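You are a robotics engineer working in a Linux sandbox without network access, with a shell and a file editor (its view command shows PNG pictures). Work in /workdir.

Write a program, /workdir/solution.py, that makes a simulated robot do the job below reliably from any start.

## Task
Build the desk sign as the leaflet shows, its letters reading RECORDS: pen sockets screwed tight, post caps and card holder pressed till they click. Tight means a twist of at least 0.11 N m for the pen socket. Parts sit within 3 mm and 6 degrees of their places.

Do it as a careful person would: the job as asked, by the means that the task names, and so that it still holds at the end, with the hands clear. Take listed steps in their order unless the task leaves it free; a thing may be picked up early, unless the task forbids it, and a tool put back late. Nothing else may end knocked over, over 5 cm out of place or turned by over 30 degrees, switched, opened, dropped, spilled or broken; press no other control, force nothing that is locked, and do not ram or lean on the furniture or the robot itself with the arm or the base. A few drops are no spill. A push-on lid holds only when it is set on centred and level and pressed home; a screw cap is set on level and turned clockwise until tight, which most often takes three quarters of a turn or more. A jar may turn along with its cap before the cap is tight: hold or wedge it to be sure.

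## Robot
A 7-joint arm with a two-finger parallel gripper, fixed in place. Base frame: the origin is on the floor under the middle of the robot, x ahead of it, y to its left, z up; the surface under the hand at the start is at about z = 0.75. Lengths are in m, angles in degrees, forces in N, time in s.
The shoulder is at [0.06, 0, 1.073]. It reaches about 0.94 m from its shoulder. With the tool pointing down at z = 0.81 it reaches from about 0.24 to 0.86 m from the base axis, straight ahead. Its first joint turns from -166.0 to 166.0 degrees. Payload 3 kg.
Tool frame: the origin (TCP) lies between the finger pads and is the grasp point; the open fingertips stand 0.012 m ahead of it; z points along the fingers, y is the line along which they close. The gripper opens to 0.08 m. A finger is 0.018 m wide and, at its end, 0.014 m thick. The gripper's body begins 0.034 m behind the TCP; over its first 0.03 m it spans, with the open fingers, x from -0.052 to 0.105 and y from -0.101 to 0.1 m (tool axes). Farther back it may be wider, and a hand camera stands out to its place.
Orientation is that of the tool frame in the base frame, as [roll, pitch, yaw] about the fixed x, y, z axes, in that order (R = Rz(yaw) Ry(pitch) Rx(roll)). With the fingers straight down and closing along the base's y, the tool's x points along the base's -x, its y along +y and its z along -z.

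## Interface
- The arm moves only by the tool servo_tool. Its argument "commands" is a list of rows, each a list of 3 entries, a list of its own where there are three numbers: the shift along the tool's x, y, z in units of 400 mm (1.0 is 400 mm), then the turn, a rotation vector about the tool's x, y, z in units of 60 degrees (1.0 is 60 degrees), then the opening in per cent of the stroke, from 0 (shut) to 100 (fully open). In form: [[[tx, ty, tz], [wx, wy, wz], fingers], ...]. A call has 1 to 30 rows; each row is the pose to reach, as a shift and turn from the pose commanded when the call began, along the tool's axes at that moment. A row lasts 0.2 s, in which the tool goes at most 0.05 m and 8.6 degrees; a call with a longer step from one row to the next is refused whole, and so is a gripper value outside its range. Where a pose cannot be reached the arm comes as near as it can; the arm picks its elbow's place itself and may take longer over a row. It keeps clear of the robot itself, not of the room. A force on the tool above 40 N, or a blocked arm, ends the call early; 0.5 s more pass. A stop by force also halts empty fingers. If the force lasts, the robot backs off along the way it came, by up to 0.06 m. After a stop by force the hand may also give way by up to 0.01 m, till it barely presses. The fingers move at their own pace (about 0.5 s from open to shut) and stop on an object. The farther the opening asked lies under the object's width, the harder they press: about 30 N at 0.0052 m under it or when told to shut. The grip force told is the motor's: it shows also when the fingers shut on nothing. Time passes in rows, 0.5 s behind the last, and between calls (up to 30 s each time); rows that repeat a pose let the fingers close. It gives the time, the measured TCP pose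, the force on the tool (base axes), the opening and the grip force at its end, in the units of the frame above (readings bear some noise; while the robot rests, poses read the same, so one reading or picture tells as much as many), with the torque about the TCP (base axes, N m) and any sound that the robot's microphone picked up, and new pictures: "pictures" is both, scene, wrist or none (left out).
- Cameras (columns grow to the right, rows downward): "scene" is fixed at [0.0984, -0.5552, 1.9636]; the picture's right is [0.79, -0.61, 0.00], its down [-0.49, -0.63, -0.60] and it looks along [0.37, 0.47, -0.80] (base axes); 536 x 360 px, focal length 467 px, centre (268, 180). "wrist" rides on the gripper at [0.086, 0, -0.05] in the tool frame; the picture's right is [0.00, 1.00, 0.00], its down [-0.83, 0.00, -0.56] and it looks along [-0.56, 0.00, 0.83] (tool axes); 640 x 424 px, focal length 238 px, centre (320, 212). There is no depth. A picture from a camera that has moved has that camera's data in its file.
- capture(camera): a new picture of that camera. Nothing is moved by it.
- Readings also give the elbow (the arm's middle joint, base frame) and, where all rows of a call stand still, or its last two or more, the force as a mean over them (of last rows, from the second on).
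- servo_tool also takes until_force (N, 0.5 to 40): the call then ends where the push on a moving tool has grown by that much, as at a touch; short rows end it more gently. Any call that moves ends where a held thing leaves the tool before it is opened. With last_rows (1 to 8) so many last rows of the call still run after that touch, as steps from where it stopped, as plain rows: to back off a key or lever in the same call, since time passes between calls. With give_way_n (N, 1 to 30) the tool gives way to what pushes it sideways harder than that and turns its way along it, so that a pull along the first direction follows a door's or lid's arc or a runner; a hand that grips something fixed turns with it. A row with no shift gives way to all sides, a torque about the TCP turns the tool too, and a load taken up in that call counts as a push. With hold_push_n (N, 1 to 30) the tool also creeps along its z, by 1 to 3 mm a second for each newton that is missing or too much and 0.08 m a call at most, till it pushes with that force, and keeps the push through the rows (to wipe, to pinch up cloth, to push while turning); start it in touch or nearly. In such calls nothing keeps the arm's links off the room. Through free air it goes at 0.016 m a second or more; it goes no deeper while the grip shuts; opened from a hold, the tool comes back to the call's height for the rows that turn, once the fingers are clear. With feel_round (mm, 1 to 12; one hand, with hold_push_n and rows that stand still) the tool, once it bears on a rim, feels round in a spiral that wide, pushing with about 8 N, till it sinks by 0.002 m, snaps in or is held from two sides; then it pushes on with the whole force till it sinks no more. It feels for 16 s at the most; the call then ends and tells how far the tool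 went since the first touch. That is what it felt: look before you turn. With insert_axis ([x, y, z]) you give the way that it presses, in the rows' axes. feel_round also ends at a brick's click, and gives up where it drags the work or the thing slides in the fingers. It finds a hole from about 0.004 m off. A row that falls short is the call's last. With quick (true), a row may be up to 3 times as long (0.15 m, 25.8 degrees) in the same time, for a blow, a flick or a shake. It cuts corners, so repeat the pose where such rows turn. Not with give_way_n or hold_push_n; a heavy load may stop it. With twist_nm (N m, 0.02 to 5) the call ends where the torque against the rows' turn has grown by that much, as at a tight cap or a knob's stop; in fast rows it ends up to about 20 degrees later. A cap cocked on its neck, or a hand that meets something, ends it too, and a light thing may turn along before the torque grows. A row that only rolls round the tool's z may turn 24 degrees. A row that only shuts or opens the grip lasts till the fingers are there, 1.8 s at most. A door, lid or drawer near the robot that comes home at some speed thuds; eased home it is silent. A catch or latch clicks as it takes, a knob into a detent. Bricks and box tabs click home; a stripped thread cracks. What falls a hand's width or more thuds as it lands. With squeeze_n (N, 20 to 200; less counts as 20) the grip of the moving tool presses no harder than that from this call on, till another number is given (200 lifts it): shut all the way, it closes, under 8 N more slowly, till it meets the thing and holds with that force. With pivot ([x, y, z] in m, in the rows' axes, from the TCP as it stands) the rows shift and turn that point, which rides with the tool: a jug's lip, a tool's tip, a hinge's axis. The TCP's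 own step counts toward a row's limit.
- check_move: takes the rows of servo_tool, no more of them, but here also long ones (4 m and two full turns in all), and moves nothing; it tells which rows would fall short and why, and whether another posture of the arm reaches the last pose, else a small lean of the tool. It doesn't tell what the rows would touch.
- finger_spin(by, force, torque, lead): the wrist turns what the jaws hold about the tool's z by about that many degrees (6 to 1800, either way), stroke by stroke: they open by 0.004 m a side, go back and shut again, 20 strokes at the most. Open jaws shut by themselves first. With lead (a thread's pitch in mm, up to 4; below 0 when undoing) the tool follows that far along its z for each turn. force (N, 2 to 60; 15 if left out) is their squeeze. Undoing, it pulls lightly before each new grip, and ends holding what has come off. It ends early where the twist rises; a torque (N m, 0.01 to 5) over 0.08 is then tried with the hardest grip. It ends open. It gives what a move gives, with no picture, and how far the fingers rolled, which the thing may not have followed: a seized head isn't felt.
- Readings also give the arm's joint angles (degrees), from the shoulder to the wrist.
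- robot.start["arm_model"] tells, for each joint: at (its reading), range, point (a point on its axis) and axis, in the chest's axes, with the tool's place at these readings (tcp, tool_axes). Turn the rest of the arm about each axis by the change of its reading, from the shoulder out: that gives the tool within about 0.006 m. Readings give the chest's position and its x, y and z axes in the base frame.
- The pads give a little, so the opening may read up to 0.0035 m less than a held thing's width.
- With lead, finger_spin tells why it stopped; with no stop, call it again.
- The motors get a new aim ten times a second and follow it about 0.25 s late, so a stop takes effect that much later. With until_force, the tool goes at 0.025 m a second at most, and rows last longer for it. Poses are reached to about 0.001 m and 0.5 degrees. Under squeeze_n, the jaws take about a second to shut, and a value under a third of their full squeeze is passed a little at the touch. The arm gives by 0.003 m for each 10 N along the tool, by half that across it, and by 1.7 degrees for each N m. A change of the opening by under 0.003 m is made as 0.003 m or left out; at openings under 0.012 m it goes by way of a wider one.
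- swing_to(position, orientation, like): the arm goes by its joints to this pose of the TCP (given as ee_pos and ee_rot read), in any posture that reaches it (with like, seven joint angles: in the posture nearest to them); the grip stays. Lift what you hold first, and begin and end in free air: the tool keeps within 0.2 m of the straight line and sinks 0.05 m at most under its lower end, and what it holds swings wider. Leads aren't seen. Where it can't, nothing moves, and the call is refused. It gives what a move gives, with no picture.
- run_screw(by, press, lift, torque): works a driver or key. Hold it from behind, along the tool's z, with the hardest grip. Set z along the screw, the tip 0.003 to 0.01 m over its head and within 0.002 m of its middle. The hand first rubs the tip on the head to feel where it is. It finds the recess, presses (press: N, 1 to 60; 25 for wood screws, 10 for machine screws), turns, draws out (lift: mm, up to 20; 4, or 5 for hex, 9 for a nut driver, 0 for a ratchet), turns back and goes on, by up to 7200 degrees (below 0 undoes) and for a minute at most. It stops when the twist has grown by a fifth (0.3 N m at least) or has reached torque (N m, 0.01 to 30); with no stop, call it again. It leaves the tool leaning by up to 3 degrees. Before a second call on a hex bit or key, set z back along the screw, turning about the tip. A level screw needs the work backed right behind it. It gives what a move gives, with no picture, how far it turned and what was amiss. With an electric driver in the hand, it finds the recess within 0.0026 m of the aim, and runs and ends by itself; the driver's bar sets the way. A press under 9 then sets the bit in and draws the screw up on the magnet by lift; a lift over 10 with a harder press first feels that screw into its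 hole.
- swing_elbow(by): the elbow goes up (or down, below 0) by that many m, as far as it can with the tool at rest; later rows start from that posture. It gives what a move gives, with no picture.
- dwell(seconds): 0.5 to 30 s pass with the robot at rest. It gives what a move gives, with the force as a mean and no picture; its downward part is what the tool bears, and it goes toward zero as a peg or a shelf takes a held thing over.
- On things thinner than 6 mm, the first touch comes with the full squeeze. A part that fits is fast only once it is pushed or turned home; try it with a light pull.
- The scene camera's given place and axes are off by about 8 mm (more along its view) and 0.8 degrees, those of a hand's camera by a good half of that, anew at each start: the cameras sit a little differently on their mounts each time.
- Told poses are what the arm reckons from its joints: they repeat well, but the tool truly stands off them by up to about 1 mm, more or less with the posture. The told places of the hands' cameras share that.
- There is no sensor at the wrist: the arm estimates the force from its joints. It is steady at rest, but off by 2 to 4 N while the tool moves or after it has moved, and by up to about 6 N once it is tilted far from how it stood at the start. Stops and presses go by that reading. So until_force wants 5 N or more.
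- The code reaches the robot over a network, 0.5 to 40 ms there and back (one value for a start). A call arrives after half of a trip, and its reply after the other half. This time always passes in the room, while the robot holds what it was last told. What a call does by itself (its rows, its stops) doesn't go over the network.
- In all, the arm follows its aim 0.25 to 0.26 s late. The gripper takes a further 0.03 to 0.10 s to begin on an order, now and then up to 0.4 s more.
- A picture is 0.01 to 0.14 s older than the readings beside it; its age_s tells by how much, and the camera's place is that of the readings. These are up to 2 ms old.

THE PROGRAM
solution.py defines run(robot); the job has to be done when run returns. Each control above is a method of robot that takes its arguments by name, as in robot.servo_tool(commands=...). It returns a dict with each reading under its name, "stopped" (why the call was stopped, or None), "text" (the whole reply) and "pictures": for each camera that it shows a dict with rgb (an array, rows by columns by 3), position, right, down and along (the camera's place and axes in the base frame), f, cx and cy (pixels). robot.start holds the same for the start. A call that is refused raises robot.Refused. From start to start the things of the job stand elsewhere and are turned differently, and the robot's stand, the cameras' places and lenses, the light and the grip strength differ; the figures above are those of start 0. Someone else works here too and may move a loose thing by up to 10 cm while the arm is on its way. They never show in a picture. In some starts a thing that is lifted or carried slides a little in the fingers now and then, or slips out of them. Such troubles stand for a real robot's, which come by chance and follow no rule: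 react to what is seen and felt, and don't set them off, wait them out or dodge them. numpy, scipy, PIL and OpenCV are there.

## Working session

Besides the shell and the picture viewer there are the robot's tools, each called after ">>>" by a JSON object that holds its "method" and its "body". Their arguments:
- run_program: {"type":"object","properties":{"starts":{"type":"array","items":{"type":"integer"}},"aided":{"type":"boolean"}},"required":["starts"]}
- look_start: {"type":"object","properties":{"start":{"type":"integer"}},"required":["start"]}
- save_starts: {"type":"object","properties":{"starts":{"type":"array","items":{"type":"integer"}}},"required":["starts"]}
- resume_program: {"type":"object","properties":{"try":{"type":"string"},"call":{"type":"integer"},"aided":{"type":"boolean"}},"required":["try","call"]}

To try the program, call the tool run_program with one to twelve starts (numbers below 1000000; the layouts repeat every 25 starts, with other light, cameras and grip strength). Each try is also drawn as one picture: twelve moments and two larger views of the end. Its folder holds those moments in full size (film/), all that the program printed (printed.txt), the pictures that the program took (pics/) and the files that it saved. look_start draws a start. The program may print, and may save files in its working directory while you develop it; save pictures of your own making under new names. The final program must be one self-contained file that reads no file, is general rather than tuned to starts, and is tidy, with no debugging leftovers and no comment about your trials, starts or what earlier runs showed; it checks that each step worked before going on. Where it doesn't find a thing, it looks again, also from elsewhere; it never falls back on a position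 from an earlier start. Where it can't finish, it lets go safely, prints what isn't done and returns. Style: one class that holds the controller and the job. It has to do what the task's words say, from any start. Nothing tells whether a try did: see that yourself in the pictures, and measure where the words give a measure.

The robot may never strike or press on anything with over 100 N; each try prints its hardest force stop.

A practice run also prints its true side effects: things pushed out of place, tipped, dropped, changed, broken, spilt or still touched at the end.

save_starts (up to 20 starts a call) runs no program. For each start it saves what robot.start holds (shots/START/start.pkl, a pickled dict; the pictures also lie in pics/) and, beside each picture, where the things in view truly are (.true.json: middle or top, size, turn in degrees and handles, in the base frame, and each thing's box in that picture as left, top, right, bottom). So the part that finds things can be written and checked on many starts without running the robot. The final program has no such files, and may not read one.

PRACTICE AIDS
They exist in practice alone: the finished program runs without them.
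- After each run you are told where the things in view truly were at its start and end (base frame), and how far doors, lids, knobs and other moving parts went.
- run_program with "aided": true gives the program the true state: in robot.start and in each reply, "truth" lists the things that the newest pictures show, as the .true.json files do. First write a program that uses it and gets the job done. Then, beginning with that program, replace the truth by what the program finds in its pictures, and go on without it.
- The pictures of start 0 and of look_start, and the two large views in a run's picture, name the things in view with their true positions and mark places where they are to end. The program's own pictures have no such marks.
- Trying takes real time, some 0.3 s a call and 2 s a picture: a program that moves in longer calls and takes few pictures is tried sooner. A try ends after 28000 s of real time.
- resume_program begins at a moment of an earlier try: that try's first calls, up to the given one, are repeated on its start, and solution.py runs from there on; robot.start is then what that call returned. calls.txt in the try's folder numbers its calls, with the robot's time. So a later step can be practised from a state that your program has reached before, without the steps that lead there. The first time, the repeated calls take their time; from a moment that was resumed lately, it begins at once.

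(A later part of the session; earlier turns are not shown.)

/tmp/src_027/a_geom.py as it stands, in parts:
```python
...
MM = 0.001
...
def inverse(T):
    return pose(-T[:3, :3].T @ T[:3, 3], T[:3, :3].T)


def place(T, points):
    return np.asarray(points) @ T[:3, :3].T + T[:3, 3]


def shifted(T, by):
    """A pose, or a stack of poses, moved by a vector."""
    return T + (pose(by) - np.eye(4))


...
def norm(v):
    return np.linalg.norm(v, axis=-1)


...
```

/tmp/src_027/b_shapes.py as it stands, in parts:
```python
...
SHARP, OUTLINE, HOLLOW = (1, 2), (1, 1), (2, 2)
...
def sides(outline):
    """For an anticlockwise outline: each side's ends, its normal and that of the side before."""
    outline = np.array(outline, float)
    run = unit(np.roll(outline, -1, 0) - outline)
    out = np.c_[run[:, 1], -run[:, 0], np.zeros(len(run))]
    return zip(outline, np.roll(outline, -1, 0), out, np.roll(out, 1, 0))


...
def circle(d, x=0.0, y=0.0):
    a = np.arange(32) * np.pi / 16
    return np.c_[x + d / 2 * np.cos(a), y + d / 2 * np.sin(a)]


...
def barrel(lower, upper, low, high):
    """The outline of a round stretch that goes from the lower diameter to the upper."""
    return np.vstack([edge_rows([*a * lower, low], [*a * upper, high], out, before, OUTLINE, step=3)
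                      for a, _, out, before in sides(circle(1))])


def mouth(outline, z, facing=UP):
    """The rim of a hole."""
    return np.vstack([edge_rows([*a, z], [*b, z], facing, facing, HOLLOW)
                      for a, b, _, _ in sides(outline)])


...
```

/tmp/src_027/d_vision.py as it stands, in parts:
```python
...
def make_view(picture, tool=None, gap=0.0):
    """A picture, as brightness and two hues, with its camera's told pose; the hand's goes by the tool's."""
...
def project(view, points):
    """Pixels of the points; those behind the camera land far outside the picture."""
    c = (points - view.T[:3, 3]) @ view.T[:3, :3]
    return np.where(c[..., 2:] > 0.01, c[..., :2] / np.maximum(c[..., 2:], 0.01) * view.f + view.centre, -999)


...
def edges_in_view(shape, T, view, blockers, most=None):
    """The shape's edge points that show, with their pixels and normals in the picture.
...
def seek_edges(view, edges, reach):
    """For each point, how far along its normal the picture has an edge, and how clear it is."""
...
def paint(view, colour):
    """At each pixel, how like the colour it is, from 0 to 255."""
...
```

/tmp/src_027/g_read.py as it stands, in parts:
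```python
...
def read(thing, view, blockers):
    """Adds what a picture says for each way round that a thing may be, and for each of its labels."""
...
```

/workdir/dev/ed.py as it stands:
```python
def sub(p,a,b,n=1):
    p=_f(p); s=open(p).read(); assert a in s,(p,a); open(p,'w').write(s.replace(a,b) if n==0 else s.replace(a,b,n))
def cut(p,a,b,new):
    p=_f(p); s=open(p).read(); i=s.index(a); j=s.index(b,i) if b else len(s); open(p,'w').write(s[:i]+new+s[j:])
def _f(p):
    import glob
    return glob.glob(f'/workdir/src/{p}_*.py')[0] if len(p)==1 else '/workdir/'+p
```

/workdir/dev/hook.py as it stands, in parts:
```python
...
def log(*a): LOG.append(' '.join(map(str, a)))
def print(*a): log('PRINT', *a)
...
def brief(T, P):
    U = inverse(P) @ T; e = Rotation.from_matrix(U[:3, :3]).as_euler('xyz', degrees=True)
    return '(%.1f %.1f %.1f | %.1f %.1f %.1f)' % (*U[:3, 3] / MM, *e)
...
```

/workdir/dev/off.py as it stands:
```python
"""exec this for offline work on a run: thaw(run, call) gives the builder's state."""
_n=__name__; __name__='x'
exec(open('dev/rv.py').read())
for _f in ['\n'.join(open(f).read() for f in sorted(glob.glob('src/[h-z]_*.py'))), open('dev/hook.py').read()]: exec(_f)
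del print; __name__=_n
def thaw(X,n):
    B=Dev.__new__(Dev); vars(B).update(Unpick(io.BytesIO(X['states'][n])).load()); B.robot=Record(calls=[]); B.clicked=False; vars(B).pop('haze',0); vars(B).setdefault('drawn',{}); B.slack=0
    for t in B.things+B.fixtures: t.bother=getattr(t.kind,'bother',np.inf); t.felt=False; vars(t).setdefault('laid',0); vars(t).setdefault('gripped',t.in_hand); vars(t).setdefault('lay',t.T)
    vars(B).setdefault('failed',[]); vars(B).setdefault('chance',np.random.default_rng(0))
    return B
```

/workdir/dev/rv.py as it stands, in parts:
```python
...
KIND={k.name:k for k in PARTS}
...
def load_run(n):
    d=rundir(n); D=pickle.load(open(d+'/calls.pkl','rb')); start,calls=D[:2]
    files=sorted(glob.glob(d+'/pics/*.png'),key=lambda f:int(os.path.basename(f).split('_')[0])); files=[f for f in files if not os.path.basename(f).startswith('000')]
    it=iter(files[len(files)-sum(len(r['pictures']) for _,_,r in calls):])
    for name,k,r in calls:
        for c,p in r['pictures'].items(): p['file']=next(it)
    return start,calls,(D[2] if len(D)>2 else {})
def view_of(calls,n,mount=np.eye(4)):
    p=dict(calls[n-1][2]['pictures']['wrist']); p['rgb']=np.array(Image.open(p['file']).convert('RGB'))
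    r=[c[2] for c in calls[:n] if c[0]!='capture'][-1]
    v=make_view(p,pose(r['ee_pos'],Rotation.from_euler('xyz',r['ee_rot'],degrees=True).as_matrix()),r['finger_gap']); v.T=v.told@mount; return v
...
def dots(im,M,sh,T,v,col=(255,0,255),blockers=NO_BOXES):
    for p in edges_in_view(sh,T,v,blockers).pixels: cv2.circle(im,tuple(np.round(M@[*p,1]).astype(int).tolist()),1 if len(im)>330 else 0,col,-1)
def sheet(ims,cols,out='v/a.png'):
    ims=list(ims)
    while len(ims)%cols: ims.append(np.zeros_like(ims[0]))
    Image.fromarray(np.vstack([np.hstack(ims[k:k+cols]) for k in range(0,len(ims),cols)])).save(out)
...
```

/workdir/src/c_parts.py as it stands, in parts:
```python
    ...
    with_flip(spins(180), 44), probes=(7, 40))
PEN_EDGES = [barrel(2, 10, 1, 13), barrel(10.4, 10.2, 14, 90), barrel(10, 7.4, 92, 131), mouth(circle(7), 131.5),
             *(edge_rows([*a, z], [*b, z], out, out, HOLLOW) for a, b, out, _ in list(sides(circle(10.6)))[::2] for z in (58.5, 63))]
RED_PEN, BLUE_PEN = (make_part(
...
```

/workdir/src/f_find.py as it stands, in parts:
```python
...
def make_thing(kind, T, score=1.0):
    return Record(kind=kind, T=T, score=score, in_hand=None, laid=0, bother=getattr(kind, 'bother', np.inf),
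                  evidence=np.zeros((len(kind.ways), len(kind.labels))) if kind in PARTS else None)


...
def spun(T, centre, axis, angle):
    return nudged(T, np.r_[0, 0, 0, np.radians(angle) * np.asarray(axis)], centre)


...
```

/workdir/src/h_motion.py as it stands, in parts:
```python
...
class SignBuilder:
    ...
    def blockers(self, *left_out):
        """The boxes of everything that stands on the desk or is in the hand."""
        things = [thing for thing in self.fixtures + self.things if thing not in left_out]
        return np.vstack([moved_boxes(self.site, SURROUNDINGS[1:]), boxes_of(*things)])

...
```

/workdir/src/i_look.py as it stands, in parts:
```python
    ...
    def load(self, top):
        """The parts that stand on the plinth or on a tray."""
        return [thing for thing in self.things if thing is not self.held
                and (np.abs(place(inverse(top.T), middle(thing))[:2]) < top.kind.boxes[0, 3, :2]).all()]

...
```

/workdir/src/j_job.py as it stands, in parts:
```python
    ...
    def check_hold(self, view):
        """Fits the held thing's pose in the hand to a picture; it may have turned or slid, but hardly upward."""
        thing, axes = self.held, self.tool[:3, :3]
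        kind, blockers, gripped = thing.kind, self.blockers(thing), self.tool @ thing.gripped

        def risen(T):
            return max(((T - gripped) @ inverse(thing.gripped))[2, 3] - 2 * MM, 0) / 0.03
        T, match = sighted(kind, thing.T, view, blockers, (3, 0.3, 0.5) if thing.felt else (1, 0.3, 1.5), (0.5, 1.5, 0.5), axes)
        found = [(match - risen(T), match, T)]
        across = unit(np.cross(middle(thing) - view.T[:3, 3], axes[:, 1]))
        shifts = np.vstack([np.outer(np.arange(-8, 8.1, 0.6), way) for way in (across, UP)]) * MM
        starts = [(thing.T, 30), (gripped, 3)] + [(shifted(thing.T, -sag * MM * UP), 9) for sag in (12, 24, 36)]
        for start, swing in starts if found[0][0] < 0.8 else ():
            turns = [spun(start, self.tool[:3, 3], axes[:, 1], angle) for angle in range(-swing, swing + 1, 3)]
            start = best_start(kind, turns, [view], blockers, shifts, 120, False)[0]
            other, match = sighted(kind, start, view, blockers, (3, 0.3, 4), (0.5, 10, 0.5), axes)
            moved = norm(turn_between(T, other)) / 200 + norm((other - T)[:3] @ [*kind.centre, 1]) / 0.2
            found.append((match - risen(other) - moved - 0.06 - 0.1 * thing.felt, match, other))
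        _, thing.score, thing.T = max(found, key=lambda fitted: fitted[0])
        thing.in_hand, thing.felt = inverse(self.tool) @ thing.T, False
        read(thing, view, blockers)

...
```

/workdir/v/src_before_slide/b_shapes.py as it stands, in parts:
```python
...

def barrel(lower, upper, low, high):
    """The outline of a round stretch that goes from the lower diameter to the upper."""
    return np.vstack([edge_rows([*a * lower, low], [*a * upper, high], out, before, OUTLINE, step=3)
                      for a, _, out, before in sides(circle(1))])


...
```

```bash
cd /workdir && cat src/f_find.py
```

```text
# ---------------------------------------------------------------- finding the parts

SIDES = np.array([np.eye(4), *(turn(axis, a) for axis in 'xy' for a in (90, -90)), turn('x', 180)])


def make_thing(kind, T, score=1.0):
    return Record(kind=kind, T=T, score=score, in_hand=None, laid=0, bother=getattr(kind, 'bother', np.inf),
                  evidence=np.zeros((len(kind.ways), len(kind.labels))) if kind in PARTS else None)


def boxes_of(*things):
    return np.vstack([NO_BOXES] + [moved_boxes(thing.T, thing.kind.boxes) for thing in things])


def middle(thing):
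    return place(thing.T, thing.kind.centre)


def shift_all(things, by):
    for thing in things:
        thing.T = shifted(thing.T, by)


def spun(T, centre, axis, angle):
    return nudged(T, np.r_[0, 0, 0, np.radians(angle) * np.asarray(axis)], centre)


def set_down(kind, T, point):
    """The pose with the axes of T that has the part's underside over the point."""
    T = pose(R=T[:3, :3])
    low = corners(moved_boxes(T, kind.boxes))[:, 2].min()
    return shifted(T, point - [*place(T, kind.centre)[:2], low])


def plinth_site(picture):
    """Roughly where the dark plinth lies between its two wooden trays, by the room's camera."""
    view, line = make_view(picture), np.arange(-1.1, 1.105, 0.01)
    X = np.stack(np.meshgrid(0.3 + line, line, [DESK + 0.015], indexing='ij'), -1)[:, :, 0]
    colours = sample(view.rgb, project(view, X)).astype(np.float32)
    warm = colours[..., 0] - colours[..., 2]
    warm = ramp(warm / np.percentile(warm[colours.any(-1)], 97), 0.2, 0.5).astype(np.float32)
    near, sites = grid(500, 10).reshape(101, 101, 3), []
    for yaw in range(-180, 180, 3):
        u, v, _ = place(turn('z', -yaw), near / MM).transpose(2, 0, 1)
        kernel = 0
        for left, right, front, back, weight in ((-440, -210, -95, 130, 1), (205, 445, -95, 130, 1), (-155, 155, -80, 75, -1),
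                                                 (-450, 450, -200, -120, -1), (-520, -460, -100, 130, -0.3)):
            area = (u > left) & (u < right) & (v > front) & (v < back)
            kernel = kernel + weight * area / area.sum()
        vote = cv2.filter2D(warm, -1, kernel, borderType=cv2.BORDER_CONSTANT) - 9 * (X @ turn('z', yaw)[:3, 1] < 0.2)
        sites.append((vote.max(), yaw, X.reshape(-1, 3)[vote.argmax()]))
    _, yaw, point = max(sites, key=lambda site: site[0])
    return pose([*point[:2], DESK]) @ turn('z', yaw)


def rests(kind):
    """For each side that a part can lie on, its turns that look different."""
    if 'rests' not in kind.cache:
        groups, seen, alike = [], np.zeros((0, 3, 3)), np.vstack(kind.ways[:, None] @ kind.twins)
        for side in SIDES:
            group = []
            for T in spins(10) @ side:
                if not (np.einsum('ij,nij->n', T[:3, :3], seen) > 2.98).any():
                    group.append(T)
                    seen = np.vstack([seen, (T @ alike)[:, :3, :3]])
            groups += [group] * bool(group)
        kind.cache['rests'] = groups
    return kind.cache['rests']


def best_views(views, kind, T, blockers, count):
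    """The nearest of the views that show most of a part."""
    centre = place(T, kind.centre)
    views = [view for view in views if in_frame(view, project(view, centre))]
    worth = [edges_in_view(kind, T, view, blockers, 40).share ** 2 / norm(view.T[:3, 3] - centre) for view in views]
    return [views[k] for k in np.argsort(worth)[::-1][:count] if worth[k] > 0.2 * max(worth)]


def likeness(kind, T, views, blockers):
    """How much the pictures look like the part at that pose, from 0 to 1."""
    match, fill, halo, shown = [], [], [], 0.0
    for view in views:
        edges = edges_in_view(kind, T, view, blockers, 200)
        if len(edges.X):
            offset, clear = seek_edges(view, edges, 2)
            like, rim = paint(view, kind.colour), edges.inward != 0
            inner = project(view, 0.65 * edges.X + 0.35 * place(T, kind.centre))
            outer = edges.pixels - 4 * edges.inward[:, None] * edges.normal
            match.extend(np.minimum(1.5 * clear / (1 + (offset / 0.9) ** 2), 1))
            fill.extend(sample(like, inner[None])[0] / 255)
            halo.extend(sample(like, outer[None])[0][rim] / 255)
            shown += edges.share
    if len(halo) < 12:
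        return 0.0
    return np.mean(match) * min(np.mean(fill) / kind.fill, 1) * (1 - 0.7 * np.mean(halo)) * min(shown / 0.8, 1)


def leans_in_hole(kind, T):
    return kind.wobble > 1 and T[2, 2] > 0.9


def leanings(kind, T):
    """The poses in which a pen may lean in the hole where it stands."""
    upright = pose(place(T, kind.pivot)) @ turn('z', heading(T[:3, 0]))
    return [upright @ turn('x', a) @ turn('y', b) @ pose(-kind.pivot)
            for a, b, _ in grid(12, 1.5) / MM if np.hypot(a, b) < 13]


def refined(kind, T, views, blockers):
    """The part fitted to the views: leaning as it does in T, unless it plainly doesn't. A pen may lie either way."""
    if leans_in_hole(kind, T):
        T = best_start(kind, leanings(kind, T), views, blockers, grid(2, 2))[0]
    elif kind.wobble > 1:
        T = fit(kind, T, views, blockers, FLAT, (4, 4, 3, 2))[0]
        T = best_start(kind, T @ kind.ways, views, blockers, np.outer(np.arange(-25, 26) * MM, T[:3, 2]), 200)[0]
    level = fit(kind, T, views, blockers, FLAT, (3, 3, 2, 2))[0]
    free = fit(kind, level, views, blockers, FREE, (3, 3, 3, 2, 2))[0]
    level, free = (make_thing(kind, U, likeness(kind, U, views, blockers)) for U in (level, free))
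    return free if free.score > 1.15 * level.score else level


def colour_spots(kind, ground, height, views, blockers):
    """The points, so high over a grid, at which the views agree on a patch of the part's colour; the best first."""
    points = ground + height * UP
    total, weight = np.zeros(points.shape[:2]), np.zeros(points.shape[:2]) + 3
    for view in views:
        eye, pixels = view.T[:3, 3], project(view, points)
        shows = in_frame(view, pixels) & (norm(points - eye) < 0.5) & (eye[2] > points[..., 2] + 0.02)
        if shows.any():
            sight = points[shows] - eye
            shows[shows] = in_sight(view, points[shows] - sight / sight[:, 2:] * (height - 7 * MM), blockers)
            near = shows * norm(points - eye) ** -2.0
            total, weight = total + near * sample(paint(view, kind.colour), pixels) / 255, weight + near
    agreed = cv2.GaussianBlur(total / weight, (0, 0), 1.5) / kind.fill
    agreed -= cv2.GaussianBlur(agreed, (0, 0), 10)
    peaks = (agreed >= cv2.dilate(agreed, np.ones((7, 7)))) & (agreed > 0.15)
    return points[peaks][np.argsort(-agreed[peaks])]


def guess_at(kind, spot, levels, views, blockers):
    """The likeliest poses of a part that rests near the spot on one of the levels."""
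    views = best_views(views, kind, set_down(kind, np.eye(4), np.r_[spot[:2], max(levels)]), blockers, 4)
    shifts = grid(min(max(kind.size) / MM / 2, 20), 2, (np.array(levels) - levels[0]) / MM)
    starts = [best_start(kind, [set_down(kind, T, np.r_[spot[:2], levels[0]]) for T in group], views, blockers, shifts)
              for group in rests(kind)]
    top = max(vote for _, vote in starts)
    return [refined(kind, T, views, blockers) for T, vote in starts if vote > max(0.8 * top, 0.15)]


def guess_leaning(kind, centre, views, blockers):
    """The likeliest poses of a part that has its middle near the centre and may lean any way."""
    views = best_views(views, kind, pose(centre - kind.centre), blockers, 3)
    starts, shifts = [], grid(12, 3, range(-12, 13, 3))
    for group, lean in itertools.product(rests(kind), (20, 40)):
        turns = [way @ turn('x', lean) @ way.T @ T for T in group[::2] for way in spins(45)]
        poses = [shifted(T, centre - place(T, kind.centre)) for T in turns]
        starts.append(best_start(kind, poses, views, blockers, shifts, 40))
    starts.sort(key=lambda start: -start[1])
    return [refined(kind, fit(kind, T, views, blockers, FREE, (6, 5, 4, 4))[0], views, blockers) for T, _ in starts[:4]]


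def same_pose(A, B, mm, degrees):
    return norm((A - B)[:3, 3]) < mm * MM and norm(turn_between(A, B)) < degrees


def alike(a, b):
    """Whether two things are the same part in much the same pose."""
    if a.kind is not b.kind or norm(middle(a) - middle(b)) > 8 * MM:
        return False
    return np.einsum('ij,nij->n', a.T[:3, :3], (b.T @ np.vstack(b.kind.ways[:, None] @ b.kind.twins))[:, :3, :3]).max() > 2.9


def overlap(a, b):
    """Whether two things would be in one another."""
    if norm(middle(a) - middle(b)) > (norm(a.kind.size) + norm(b.kind.size)) / 2:
        return False
    return clearance(boxes_of(a)[None], boxes_of(b), 0)[0] < -4 * MM
```

```bash
cd /workdir && cat > dev/t44.py <<'EOF'
"""collect the held-pen checks into v/pens.pkl"""
exec(open('dev/off.py').read())
out=[]
for d in sorted(glob.glob('runs/02[5-8]_*')):
    r=d[5:]
    try: start,calls,X=load_run(r)
    except Exception as e: continue
    L=open(f'runs/{r}/log.txt').read().split('\n')
    holds={int(l.split()[1][1:]) for l in L if l.startswith('   hold')}
    done=set()
    for k in [int(l.split()[1][1:]) for l in L if l.startswith('  OVER')]:
        n=min((h for h in holds if h>k),default=None)
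        if n is None or k not in X['states'] or n-k>14: continue
        B=thaw(X,k); t=B.held
        if not t or 'pen' not in t.kind.name or 'socket' in t.kind.name or t.kind.name in done: continue
        done.add(t.kind.name)
        v=view_of(calls,n,B.mount); B.tool=v.tool; t.T=B.tool@t.in_hand
        p=dict(calls[n-1][2]['pictures']['wrist']); gap=[c[2] for c in calls[:n] if c[0]!='capture'][-1]['finger_gap']
        out.append(dict(run=r,n=n,name=t.kind.name,pic=p,tool=v.tool,gap=gap,mount=B.mount,gains=B.gains,in_hand=t.in_hand,blockers=B.blockers(t)))
print(len(out)); pickle.dump(out,open('v/pens.pkl','wb'))
EOF
OMP_NUM_THREADS=1 python dev/t44.py
cat > dev/t45.py <<'EOF'
"""held pens: does check_hold come to the same tip from wrong starts?"""
exec(open('dev/off.py').read())
C=pickle.load(open('v/pens.pkl','rb'))
def setup(c):
    p=dict(c['pic']); p['rgb']=np.array(Image.open(p['file']).convert('RGB')); v=make_view(p,c['tool'],c['gap']); v.T=v.told@c['mount']; v.gains=c['gains']
    B=SignBuilder.__new__(SignBuilder); B.tool=c['tool']; B.blockers=lambda *a:c['blockers']; B.held=make_thing(KIND[c['name']],None); return B,v
def go(B,v,c,ang=0,slide=0):
    t=B.held; t.in_hand=t.gripped=shifted(spun(c['in_hand'],np.zeros(3),[0,1,0],ang),[0,0,-slide*MM]); t.felt=False; t.T=B.tool@t.in_hand
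    B.check_hold(v); return t.in_hand.copy(),t.score
if __name__=='__main__':
    bad=0; ims=[]; sc=[]; tot=0
    for c in C[int(sys.argv[1])::int(sys.argv[2])]:
        B,v=setup(c); R=[go(B,v,c,a,s) for a,s in ((0,0),(4,0),(-4,0),(8,0),(-8,0),(0,4),(0,10))]
        best=max(R,key=lambda r:r[1]); e=[(r[0]-best[0])[0,3]/MM for r in R]; b=sum(abs(x)>3 for x in e); bad+=b; tot+=len(e); sc.append(best[1])
        if b: print(c['run'],c['n'],c['name'][:3],'best %.2f'%best[1],'tip x %.1f z %.1f'%tuple(best[0][[0,2],3]/MM),' '.join('%.0f(%.2f)'%(x,r[1]) for x,r in zip(e,R)),flush=True)
    print('bad',bad,'of',tot,'median score %.2f min %.2f'%(np.median(sc),min(sc)))
EOF
time OMP_NUM_THREADS=1 python dev/t45.py 0 2 | cut -c1-150
```

```text
36
027_start57 587 red best 0.64 tip x -2.3 z 106.1 2(0.63) 2(0.64) -3(0.59) 0(0.64) 1(0.63) 3(0.58) 5(0.59)
027_start64 568 red best 0.67 tip x 3.1 z 97.5 -3(0.67) -2(0.62) -10(0.61) -1(0.66) -17(0.54) -2(0.67) 0(0.67)
027_start67 664 red best 0.64 tip x 1.2 z 103.8 0(0.64) 5(0.51) -8(0.54) -0(0.59) -9(0.51) 2(0.59) 3(0.61)
027_start68 650 red best 0.64 tip x 1.6 z 104.8 1(0.64) 3(0.51) 0(0.64) 0(0.64) -16(0.44) -0(0.58) 2(0.58)
028_start53 585 red best 0.67 tip x 4.4 z 99.9 -3(0.65) -3(0.66) -12(0.56) -4(0.61) -3(0.66) -3(0.66) 0(0.67)
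028_start58 749 red best 0.70 tip x 7.3 z 99.8 -4(0.59) -1(0.55) -15(0.49) 9(0.46) -22(0.44) -6(0.55) 0(0.70)
028_start61 667 red best 0.67 tip x 4.8 z 104.6 -0(0.65) 0(0.67) -11(0.55) -0(0.64) 0(0.67) -0(0.64) -3(0.51)
028_start70 577 red best 0.68 tip x 3.9 z 99.2 -3(0.60) -1(0.59) -13(0.53) -2(0.63) -3(0.63) -6(0.56) 0(0.68)
bad 25 of 126 median score 0.68 min 0.64
real	0m8.233s
user	0m8.129s
sys	0m0.100s
```

```bash
cd /workdir && cat > dev/t46.py <<'EOF'
_m=__name__; __name__='y'; exec(open('dev/t45.py').read()); __name__=_m
ims=[]
for c in C[int(sys.argv[1])::int(sys.argv[2])][:8]:
    B,v=setup(c); T,s=go(B,v,c); k=KIND[c['name']]
    for dot in (0,1):
        cc=project(v,place(B.held.T,np.array([0,0,.04]))); sc=5.2
        M=np.array([[-sc,0,80+sc*cc[0]],[0,-sc,330+sc*cc[1]]]); im=cv2.warpAffine(v.rgb,M,(160,600),flags=cv2.INTER_CUBIC)
        im=(255*(im/255)**.8).astype(np.uint8)
        if dot: dots(im,M,k,B.held.T,v,(0,255,0))
        cv2.putText(im,'%s %.2f'%(c['run'][-2:],s),(2,12),0,.45,(0,255,255)); ims.append(im)
    print(c['run'],c['name'],brief(c['in_hand'],np.eye(4)),brief(T,np.eye(4)))
sheet(ims,8)
EOF
OMP_NUM_THREADS=1 python dev/t46.py 1 5
```

```text
027_start47 blue pen (-0.1 0.0 104.4 | 180.0 0.2 0.0) (6.1 0.0 104.3 | 180.0 4.5 -0.0)
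027_start67 red pen (0.1 -0.0 103.3 | -179.8 0.3 -150.0) (1.2 0.2 103.8 | 179.5 -1.0 -150.0)
027_start85 blue pen (1.1 0.0 103.9 | 179.7 -0.3 45.0) (1.8 -0.1 103.4 | -179.0 0.9 45.0)
028_start53 red pen (-0.4 0.0 104.8 | -180.0 -0.0 180.0) (0.9 0.4 105.6 | -179.9 -1.2 180.0)
028_start55 blue pen (-0.3 0.0 103.8 | 180.0 -0.1 0.0) (-0.7 -0.2 103.4 | -179.8 -0.4 0.0)
028_start59 red pen (-0.4 0.0 104.3 | 179.9 -0.1 -150.0) (0.5 0.2 104.7 | 179.5 -1.0 -150.0)
028_start63 blue pen (0.1 -0.0 103.9 | -180.0 0.2 0.0) (1.1 -0.0 104.2 | 180.0 1.4 -0.0)
```

View /workdir/v/a.png

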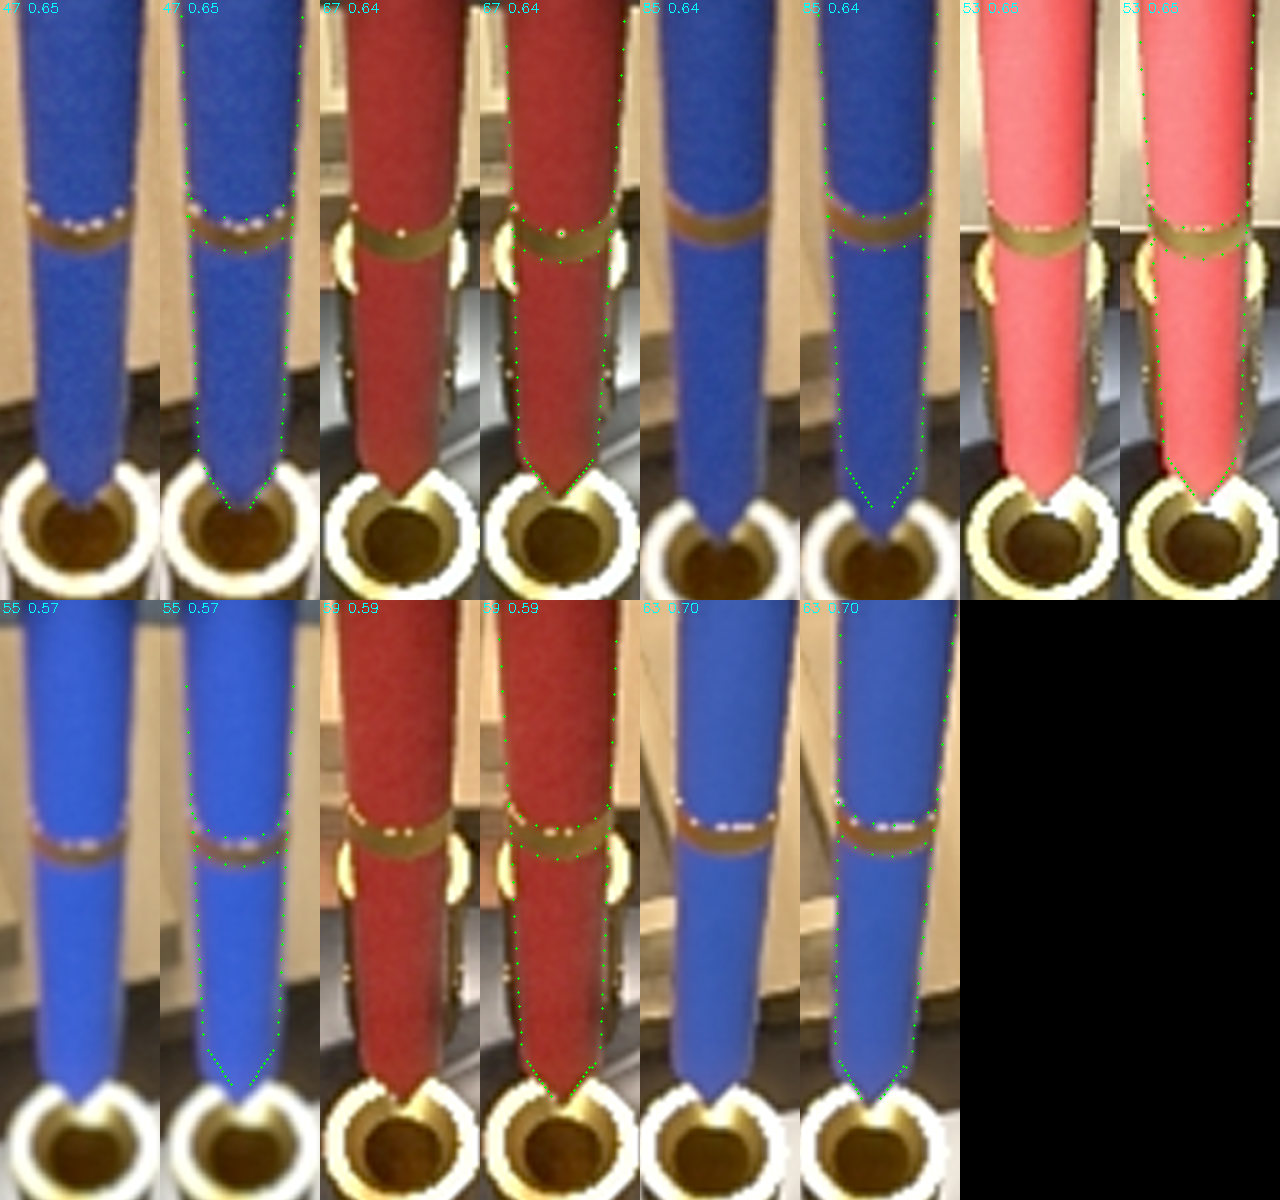

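```bash
cd /workdir && cp -r src /tmp/src_028 && python - <<'EOF'
exec(open('dev/ed.py').read())
sub('b','''def barrel(lower, upper, low, high):''','''def barrel(lower, upper, low, high, step=4.0):''')
sub('b','''out, before, OUTLINE, step=3)
                      for a, _, out, before in sides(circle(1))])''','''out, before, OUTLINE, step=step)
                      for a, _, out, before in sides(circle(1))])''')
sub('c','barrel(2, 10, 1, 13)','barrel(2, 10, 1, 13, 0.4)')
sub('j','blockers, shifts, 120, False)[0]','blockers, shifts, 120, kind.wobble > 1)[0]')
EOF
time OMP_NUM_THREADS=1 python dev/t45.py 0 1 | cut -c1-150
```

```text
027_start47 547 red best 0.60 tip x 1.7 z 103.7 -1(0.56) -0(0.59) -1(0.59) 17(0.47) 0(0.60) 1(0.59) 3(0.56)
027_start57 587 red best 0.59 tip x -0.6 z 104.4 0(0.59) -1(0.57) -2(0.58) -0(0.56) -1(0.56) 2(0.58) 4(0.57)
027_start64 568 red best 0.62 tip x -0.1 z 104.6 0(0.62) 1(0.61) -2(0.56) 3(0.61) -4(0.51) 2(0.60) 4(0.56)
027_start64 589 blu best 0.66 tip x 0.7 z 105.1 0(0.66) 4(0.56) -0(0.65) 1(0.60) 1(0.62) 2(0.58) 3(0.65)
027_start67 664 red best 0.63 tip x 4.7 z 97.8 -3(0.60) -2(0.57) -4(0.46) -1(0.58) -2(0.57) -2(0.55) 0(0.63)
027_start68 650 red best 0.61 tip x 2.2 z 104.3 0(0.61) 2(0.53) -0(0.61) 1(0.55) 1(0.61) 2(0.56) 3(0.58)
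027_start68 796 blu best 0.69 tip x -0.7 z 105.2 0(0.69) 5(0.56) -0(0.67) -0(0.68) 2(0.56) 2(0.67) 3(0.67)
028_start50 652 blu best 0.80 tip x 12.2 z 98.6 -1(0.76) -3(0.75) -2(0.73) -1(0.80) -1(0.78) -0(0.79) 0(0.80)
028_start53 585 red best 0.65 tip x 4.8 z 100.1 -4(0.60) -1(0.49) -3(0.59) -2(0.59) -2(0.57) -2(0.53) 0(0.65)
028_start53 604 blu best 0.74 tip x 4.2 z 99.0 -3(0.68) -2(0.69) -2(0.68) -2(0.69) -2(0.69) -2(0.71) 0(0.74)
028_start55 677 blu best 0.57 tip x 2.4 z 102.5 -1(0.51) 1(0.52) -10(0.40) 15(0.40) -1(0.56) 0(0.57) 2(0.45)
028_start58 773 blu best 0.74 tip x 5.3 z 100.3 -3(0.62) -2(0.72) -2(0.61) -0(0.65) -3(0.63) -2(0.61) 0(0.74)
028_start61 690 blu best 0.58 tip x 0.7 z 107.1 -0(0.57) 3(0.51) -0(0.56) -0(0.56) 0(0.58) 3(0.49) 4(0.48)
028_start63 616 blu best 0.65 tip x 4.4 z 98.9 -3(0.62) -1(0.60) -2(0.62) -2(0.62) -3(0.63) -2(0.58) 0(0.65)
028_start70 577 red best 0.61 tip x 3.9 z 99.2 -3(0.55) -1(0.60) -2(0.59) -2(0.59) -2(0.59) -2(0.59) 0(0.61)
028_start71 634 blu best 0.70 tip x 6.0 z 105.1 -1(0.62) 0(0.69) 2(0.66) 2(0.67) -2(0.58) 0(0.70) 3(0.69)
bad 24 of 252 median score 0.66 min 0.57
real	0m19.175s
user	0m19.021s
sys	0m0.137s
```

```bash
cd /workdir && cat > dev/t47.py <<'EOF'
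_m=__name__; __name__='y'; exec(open('dev/t45.py').read()); __name__=_m
rows=[]; ims=[]
for c in C:
    B,v=setup(c); T,s=go(B,v,c); k=KIND[c['name']]
    if s<.6 or abs(T[2,3]-.104)>.002: continue
    e=edges_in_view(k,B.held.T,v,c['blockers']); off,cl=seek_edges(v,e,4); P=place(inverse(B.held.T),e.X); d=norm(e.X-v.T[:3,3]); depth=place(inverse(v.T),e.X)[:,2]
    down=np.sign(e.normal[:,1]); side=np.abs(e.normal[:,0])>.6
    rows.append(np.c_[P[:,2]/MM,np.where(e.inward!=0,-e.inward,-down)*off*depth/v.f/MM,cl,e.inward!=0,off])
    if len(ims)<8 and len(rows)%3==0:
        cc=project(v,place(B.held.T,np.array([0,0,.112]))); sc=3.
        M=np.array([[-sc,0,80+sc*cc[0]],[0,-sc,270+sc*cc[1]]]); im=cv2.warpAffine(v.rgb,M,(160,520),flags=cv2.INTER_CUBIC); im=(255*(im/255)**.8).astype(np.uint8); dots(im,M,k,B.held.T,v,(0,255,0)); ims.append(im)
R=np.vstack(rows); print(len(rows))
for lo,hi in zip([0,3,6,9,13,25,40,55,70,80,91,100,110,118,125,131.2],[3,6,9,13,25,40,55,70,80,91,100,110,118,125,131.2,133]):
    m=(R[:,0]>=lo)&(R[:,0]<hi)&((R[:,3]>0)|(lo>131))
    if m.any(): print(lo,hi,m.sum(),'outward mm %.2f'%np.median(R[m,1]),'clear %.2f'%R[m,2].mean(),'|px| %.2f'%np.median(np.abs(R[m,4])))
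for z in (58.5,63):
    m=(np.abs(R[:,0]-z)<.01)&(R[:,3]==0); print(z,m.sum(),'%.2f'%np.median(R[m,1]),'%.2f'%R[m,2].mean())
sheet(ims,8)
EOF
OMP_NUM_THREADS=1 python dev/t47.py
```

```text
25
0 3 200 outward mm -0.11 clear 0.70 |px| 0.31
3 6 400 outward mm -0.01 clear 0.83 |px| 0.17
6 9 400 outward mm 0.20 clear 0.56 |px| 0.60
9 13 450 outward mm 0.50 clear 0.56 |px| 1.23
13 25 100 outward mm 0.39 clear 0.88 |px| 0.69
25 40 200 outward mm 0.09 clear 0.93 |px| 0.32
40 55 200 outward mm 0.06 clear 0.95 |px| 0.22
55 70 200 outward mm 0.14 clear 0.93 |px| 0.33
70 80 100 outward mm 0.17 clear 0.99 |px| 0.34
80 91 56 outward mm 0.23 clear 0.99 |px| 0.51
100 110 29 outward mm 0.43 clear 0.91 |px| 1.30
110 118 75 outward mm 0.41 clear 0.94 |px| 1.08
118 125 98 outward mm 0.32 clear 0.93 |px| 1.02
125 131.2 46 outward mm 0.25 clear 0.96 |px| 0.84
131.2 133 473 outward mm -0.05 clear 0.64 |px| 0.74
58.5 198 -0.39 0.83
63 198 -0.04 0.88
```

View /workdir/v/a.png

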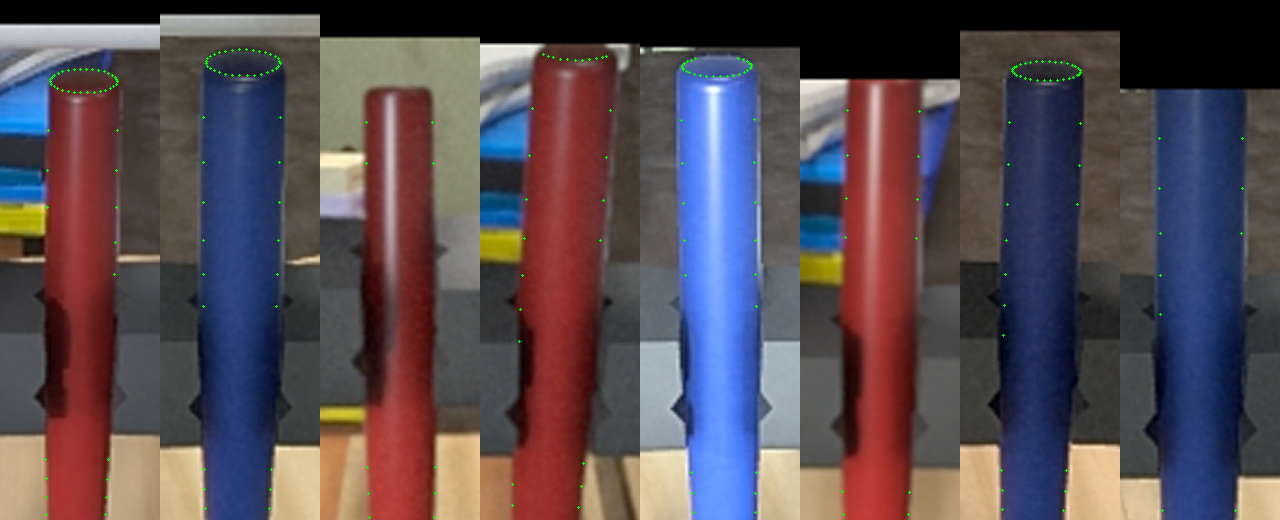

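```bash
cd /workdir && python - <<'EOF'
exec(open('dev/ed.py').read())
sub('c','barrel(2, 10, 1, 13, 0.4), barrel(10.4, 10.2, 14, 90), barrel(10, 7.4, 92, 131), mouth(circle(7), 131.5)','barrel(1.8, 9, 1, 10, 0.3), barrel(10.7, 10.6, 14, 92), barrel(10.6, 7.9, 94, 131), mouth(circle(7.4), 131.5)')
sub('c','circle(10.6)))[::2] for z in (58.5, 63)','circle(11)))[::2] for z in (58.2, 63)')
EOF
OMP_NUM_THREADS=1 python dev/t47.py; OMP_NUM_THREADS=1 python dev/t45.py 0 1 | cut -c1-150
```

```text
25
0 3 250 outward mm -0.06 clear 0.79 |px| 0.15
3 6 550 outward mm 0.02 clear 0.85 |px| 0.10
6 9 550 outward mm 0.17 clear 0.53 |px| 0.61
9 13 50 outward mm 0.26 clear 0.39 |px| 3.00
13 25 100 outward mm 0.22 clear 0.89 |px| 0.51
25 40 200 outward mm 0.03 clear 0.92 |px| 0.46
40 55 200 outward mm -0.09 clear 0.94 |px| 0.23
55 70 200 outward mm -0.02 clear 0.92 |px| 0.17
70 80 100 outward mm 0.01 clear 0.99 |px| 0.11
80 91 53 outward mm 0.05 clear 0.99 |px| 0.13
100 110 1 outward mm -1.21 clear 0.00 |px| 3.00
110 118 32 outward mm 0.07 clear 0.89 |px| 0.39
118 125 100 outward mm 0.09 clear 0.95 |px| 0.42
125 131.2 46 outward mm 0.03 clear 0.94 |px| 0.21
131.2 133 516 outward mm -0.05 clear 0.65 |px| 0.82
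58.5 0 nan nan
63 197 -0.13 0.86
027_start47 547 red best 0.59 tip x 1.3 z 103.6 -1(0.50) 0(0.59) -1(0.55) 17(0.44) 0(0.56) 1(0.55) 3(0.50)
027_start57 587 red best 0.60 tip x -2.8 z 106.7 2(0.57) 3(0.53) 0(0.60) 21(0.31) -41(0.59) 4(0.59) 6(0.56)
027_start64 568 red best 0.62 tip x -2.3 z 106.8 2(0.51) 3(0.53) 0(0.62) 5(0.58) -13(0.38) 3(0.55) 6(0.54)
027_start64 589 blu best 0.67 tip x 0.4 z 105.0 0(0.67) 5(0.56) -0(0.67) 2(0.62) 1(0.62) 2(0.64) -0(0.67)
027_start67 664 red best 0.71 tip x 1.1 z 104.3 0(0.68) 1(0.62) -0(0.71) 0(0.71) 1(0.63) 2(0.67) 4(0.64)
027_start68 796 blu best 0.70 tip x -1.3 z 105.6 0(0.69) 6(0.52) 0(0.70) 0(0.69) 1(0.55) 2(0.68) 4(0.70)
027_start85 623 red best 0.78 tip x 29.9 z 108.1 0(0.76) 3(0.68) 1(0.74) 1(0.75) 0(0.78) 1(0.71) -0(0.76)
028_start52 805 red best 0.76 tip x 2.4 z 103.0 -1(0.72) 4(0.54) 0(0.76) 0(0.76) 2(0.67) 1(0.66) 3(0.68)
028_start52 825 blu best 0.83 tip x 2.0 z 103.5 -1(0.79) 0(0.83) -1(0.76) -1(0.76) 0(0.83) 1(0.80) 3(0.74)
028_start53 585 red best 0.69 tip x 4.4 z 99.9 -3(0.67) -2(0.57) -3(0.68) -2(0.63) -2(0.58) -3(0.68) 0(0.69)
028_start54 616 blu best 0.76 tip x 2.2 z 105.5 0(0.76) 2(0.63) -0(0.76) 1(0.75) 1(0.72) 2(0.67) 4(0.74)
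028_start55 634 red best 0.82 tip x 1.4 z 107.0 1(0.81) 2(0.77) 1(0.78) 0(0.82) 2(0.77) 2(0.73) 4(0.79)
028_start55 677 blu best 0.63 tip x 1.7 z 103.7 -0(0.61) 0(0.63) 1(0.58) 16(0.47) 0(0.63) 1(0.52) 4(0.61)
028_start56 642 red best 0.73 tip x 12.6 z 98.4 -3(0.70) -3(0.69) -3(0.68) -3(0.70) -1(0.72) 0(0.73) -3(0.70)
028_start58 749 red best 0.69 tip x 6.8 z 100.9 -3(0.65) -2(0.56) -2(0.64) 0(0.69) -7(0.49) -2(0.68) 0(0.65)
028_start59 686 red best 0.70 tip x 0.6 z 104.7 0(0.70) 0(0.67) -0(0.70) -0(0.69) 0(0.67) 2(0.67) 3(0.65)
028_start59 706 blu best 0.85 tip x 3.1 z 100.3 -3(0.81) -0(0.84) 0(0.84) 0(0.84) 0(0.85) -1(0.78) -3(0.81)
028_start70 577 red best 0.62 tip x 1.3 z 103.7 -0(0.61) 0(0.62) -3(0.45) -3(0.52) -16(0.35) -0(0.62) 3(0.56)
028_start71 634 blu best 0.68 tip x 7.5 z 102.2 -3(0.60) -1(0.66) 0(0.67) 0(0.68) -1(0.67) 0(0.66) 4(0.66)
bad 34 of 252 median score 0.70 min 0.59
numpy/_core/fromnumeric.py:3860: RuntimeWarning: Mean of empty slice.
  return _methods._mean(a, axis=axis, dtype=dtype,
numpy/_core/_methods.py:144: RuntimeWarning: invalid value encountered in scalar divide
  ret = ret.dtype.type(ret / rcount)
/workdir/dev/t47.py:17: RuntimeWarning: Mean of empty slice.
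  m=(np.abs(R[:,0]-z)<.01)&(R[:,3]==0); print(z,m.sum(),'%.2f'%np.median(R[m,1]),'%.2f'%R[m,2].mean())
```

```bash
cd /workdir && python - <<'EOF'
exec(open('dev/ed.py').read())
sub('c','barrel(1.8, 9, 1, 10, 0.3)','barrel(1.6, 7, 1, 7.5, 0.25)')
EOF
cat > dev/t48.py <<'EOF'
_m=__name__; __name__='y'; exec(open('dev/t45.py').read()); __name__=_m
ims=[]
for run,n,a in (('027_start57',587,8),('027_start57',587,-8),('027_start47',547,8),('028_start55',677,8),('028_start70',577,-8),('027_start64',568,-8)):
    c=next(c for c in C if c['run']==run and c['n']==n); B,v=setup(c); T,s=go(B,v,c,a); k=KIND[c['name']]
    cc=project(v,B.tool[:3,3]+.05*B.tool[:3,2]); sc=2.4
    M=np.array([[-sc,0,53+sc*cc[0]],[0,-sc,430+sc*cc[1]]]); im=cv2.warpAffine(v.rgb,M,(106,640),flags=cv2.INTER_CUBIC); im=(255*(im/255)**.8).astype(np.uint8); dots(im,M,k,B.held.T,v,(0,255,0),c['blockers']); ims.append(im)
    ims.append(cv2.warpAffine(np.dstack([paint(v,k.colour)]*3),M,(106,640)))
    print(run,s,brief(T,np.eye(4)),v.gains)
sheet(ims,12)
EOF
OMP_NUM_THREADS=1 python dev/t48.py
```

```text
027_start57 0.4964006954390818 (-0.8 -0.0 103.1 | 180.0 0.1 -180.0) [1.1971831  1.15       1.06818182]
027_start57 0.4004527425917405 (-15.2 0.5 102.7 | -179.7 8.6 180.0) [1.1971831  1.15       1.06818182]
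027_start47 0.6333842009624765 (0.5 -0.1 105.3 | 179.2 -1.0 -150.0) [1.04294479 1.05343511 1.05617978]
028_start55 0.6561660623916956 (2.6 -0.0 102.6 | -179.9 3.0 0.0) [0.90372336 0.85587918 0.80970857]
028_start70 0.7504860000416098 (1.3 -0.0 103.7 | -180.0 -2.0 -180.0) [1.03030303 0.95833333 0.92156863]
027_start64 0.535603745546935 (0.3 0.1 103.0 | 178.3 -1.5 -135.0) [1.1409396  1.12195122 1.02173913]
```

View /workdir/v/a.png

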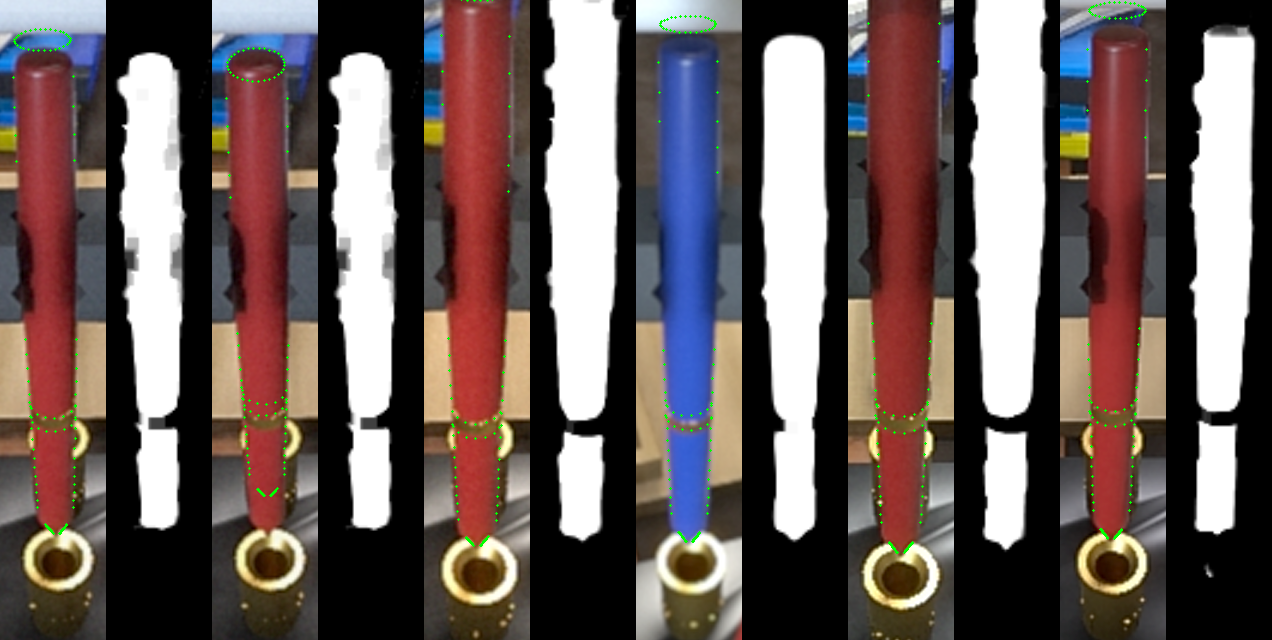

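```bash
cd /workdir && sed -i 's/abs(x)>3 for/abs(x)>4.5 for/' dev/t45.py && OMP_NUM_THREADS=1 python dev/t45.py 0 1 | cut -c1-150; python dev/t33.py 2>&1 | tail -12 | cut -c1-170; head -20 dev/t33.py
```

```text
027_start57 587 red best 0.58 tip x -3.1 z 106.6 2(0.55) 3(0.52) 0(0.58) 2(0.50) -12(0.40) 4(0.54) 6(0.51)
027_start64 568 red best 0.56 tip x 3.4 z 97.2 -4(0.50) -3(0.53) -6(0.54) -3(0.53) -3(0.54) -2(0.53) 0(0.56)
027_start64 589 blu best 0.79 tip x 0.1 z 105.8 0(0.77) 5(0.63) 0(0.76) 0(0.76) 1(0.71) 2(0.72) 0(0.79)
bad 4 of 252 median score 0.76 min 0.56
Traceback (most recent call last):
  File "/workdir/dev/t33.py", line 15, in <module>
    sheet(ims,4)
    ~~~~~^^^^^^^
  File "<string>", line 29, in sheet
ValueError: need at least one array to concatenate
exec(open('dev/off.py').read())
OLD=np.vstack([barrel(10, 10, 16, 100), barrel(10, 7.4, 100, 131), mouth(circle(7), 131.5)]); NEW=RED_PEN.edges
ims=[]
for r in sys.argv[1:]:
    start,calls,X=load_run(r); out=[]
    for n,name,T in X['trace']:
        if not name.endswith('pen') or calls[n-1][0]!='capture': continue
        B=thaw(X,max(k for k in X['states'] if k<=n)); kind=next(k for k in PARTS if k.name==name); t=next((t for t in B.things if t.kind is kind),None)
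        v=view_of(calls,n,B.mount); v.gains=B.gains; bl=B.blockers(t); s=[]
        for e in (OLD,NEW):
            kind.edges=e; U,m=sighted(kind,T,v,bl,(1,1,1),(1,1,1)); s.append(m)
        out.append('%d:%.2f>%.2f(%.1f)'%(n,*s,norm(place(U,[0,0,0])-place(T,[0,0,0]))/MM))
        if len(ims)<8 and len(out) in (2,3,5): im,M=crop(v,place(U,kind.centre),75,400); dots(im,M,kind,U,v); ims.append(im)
    print(r,' '.join(out[:14]))
sheet(ims,4)
```

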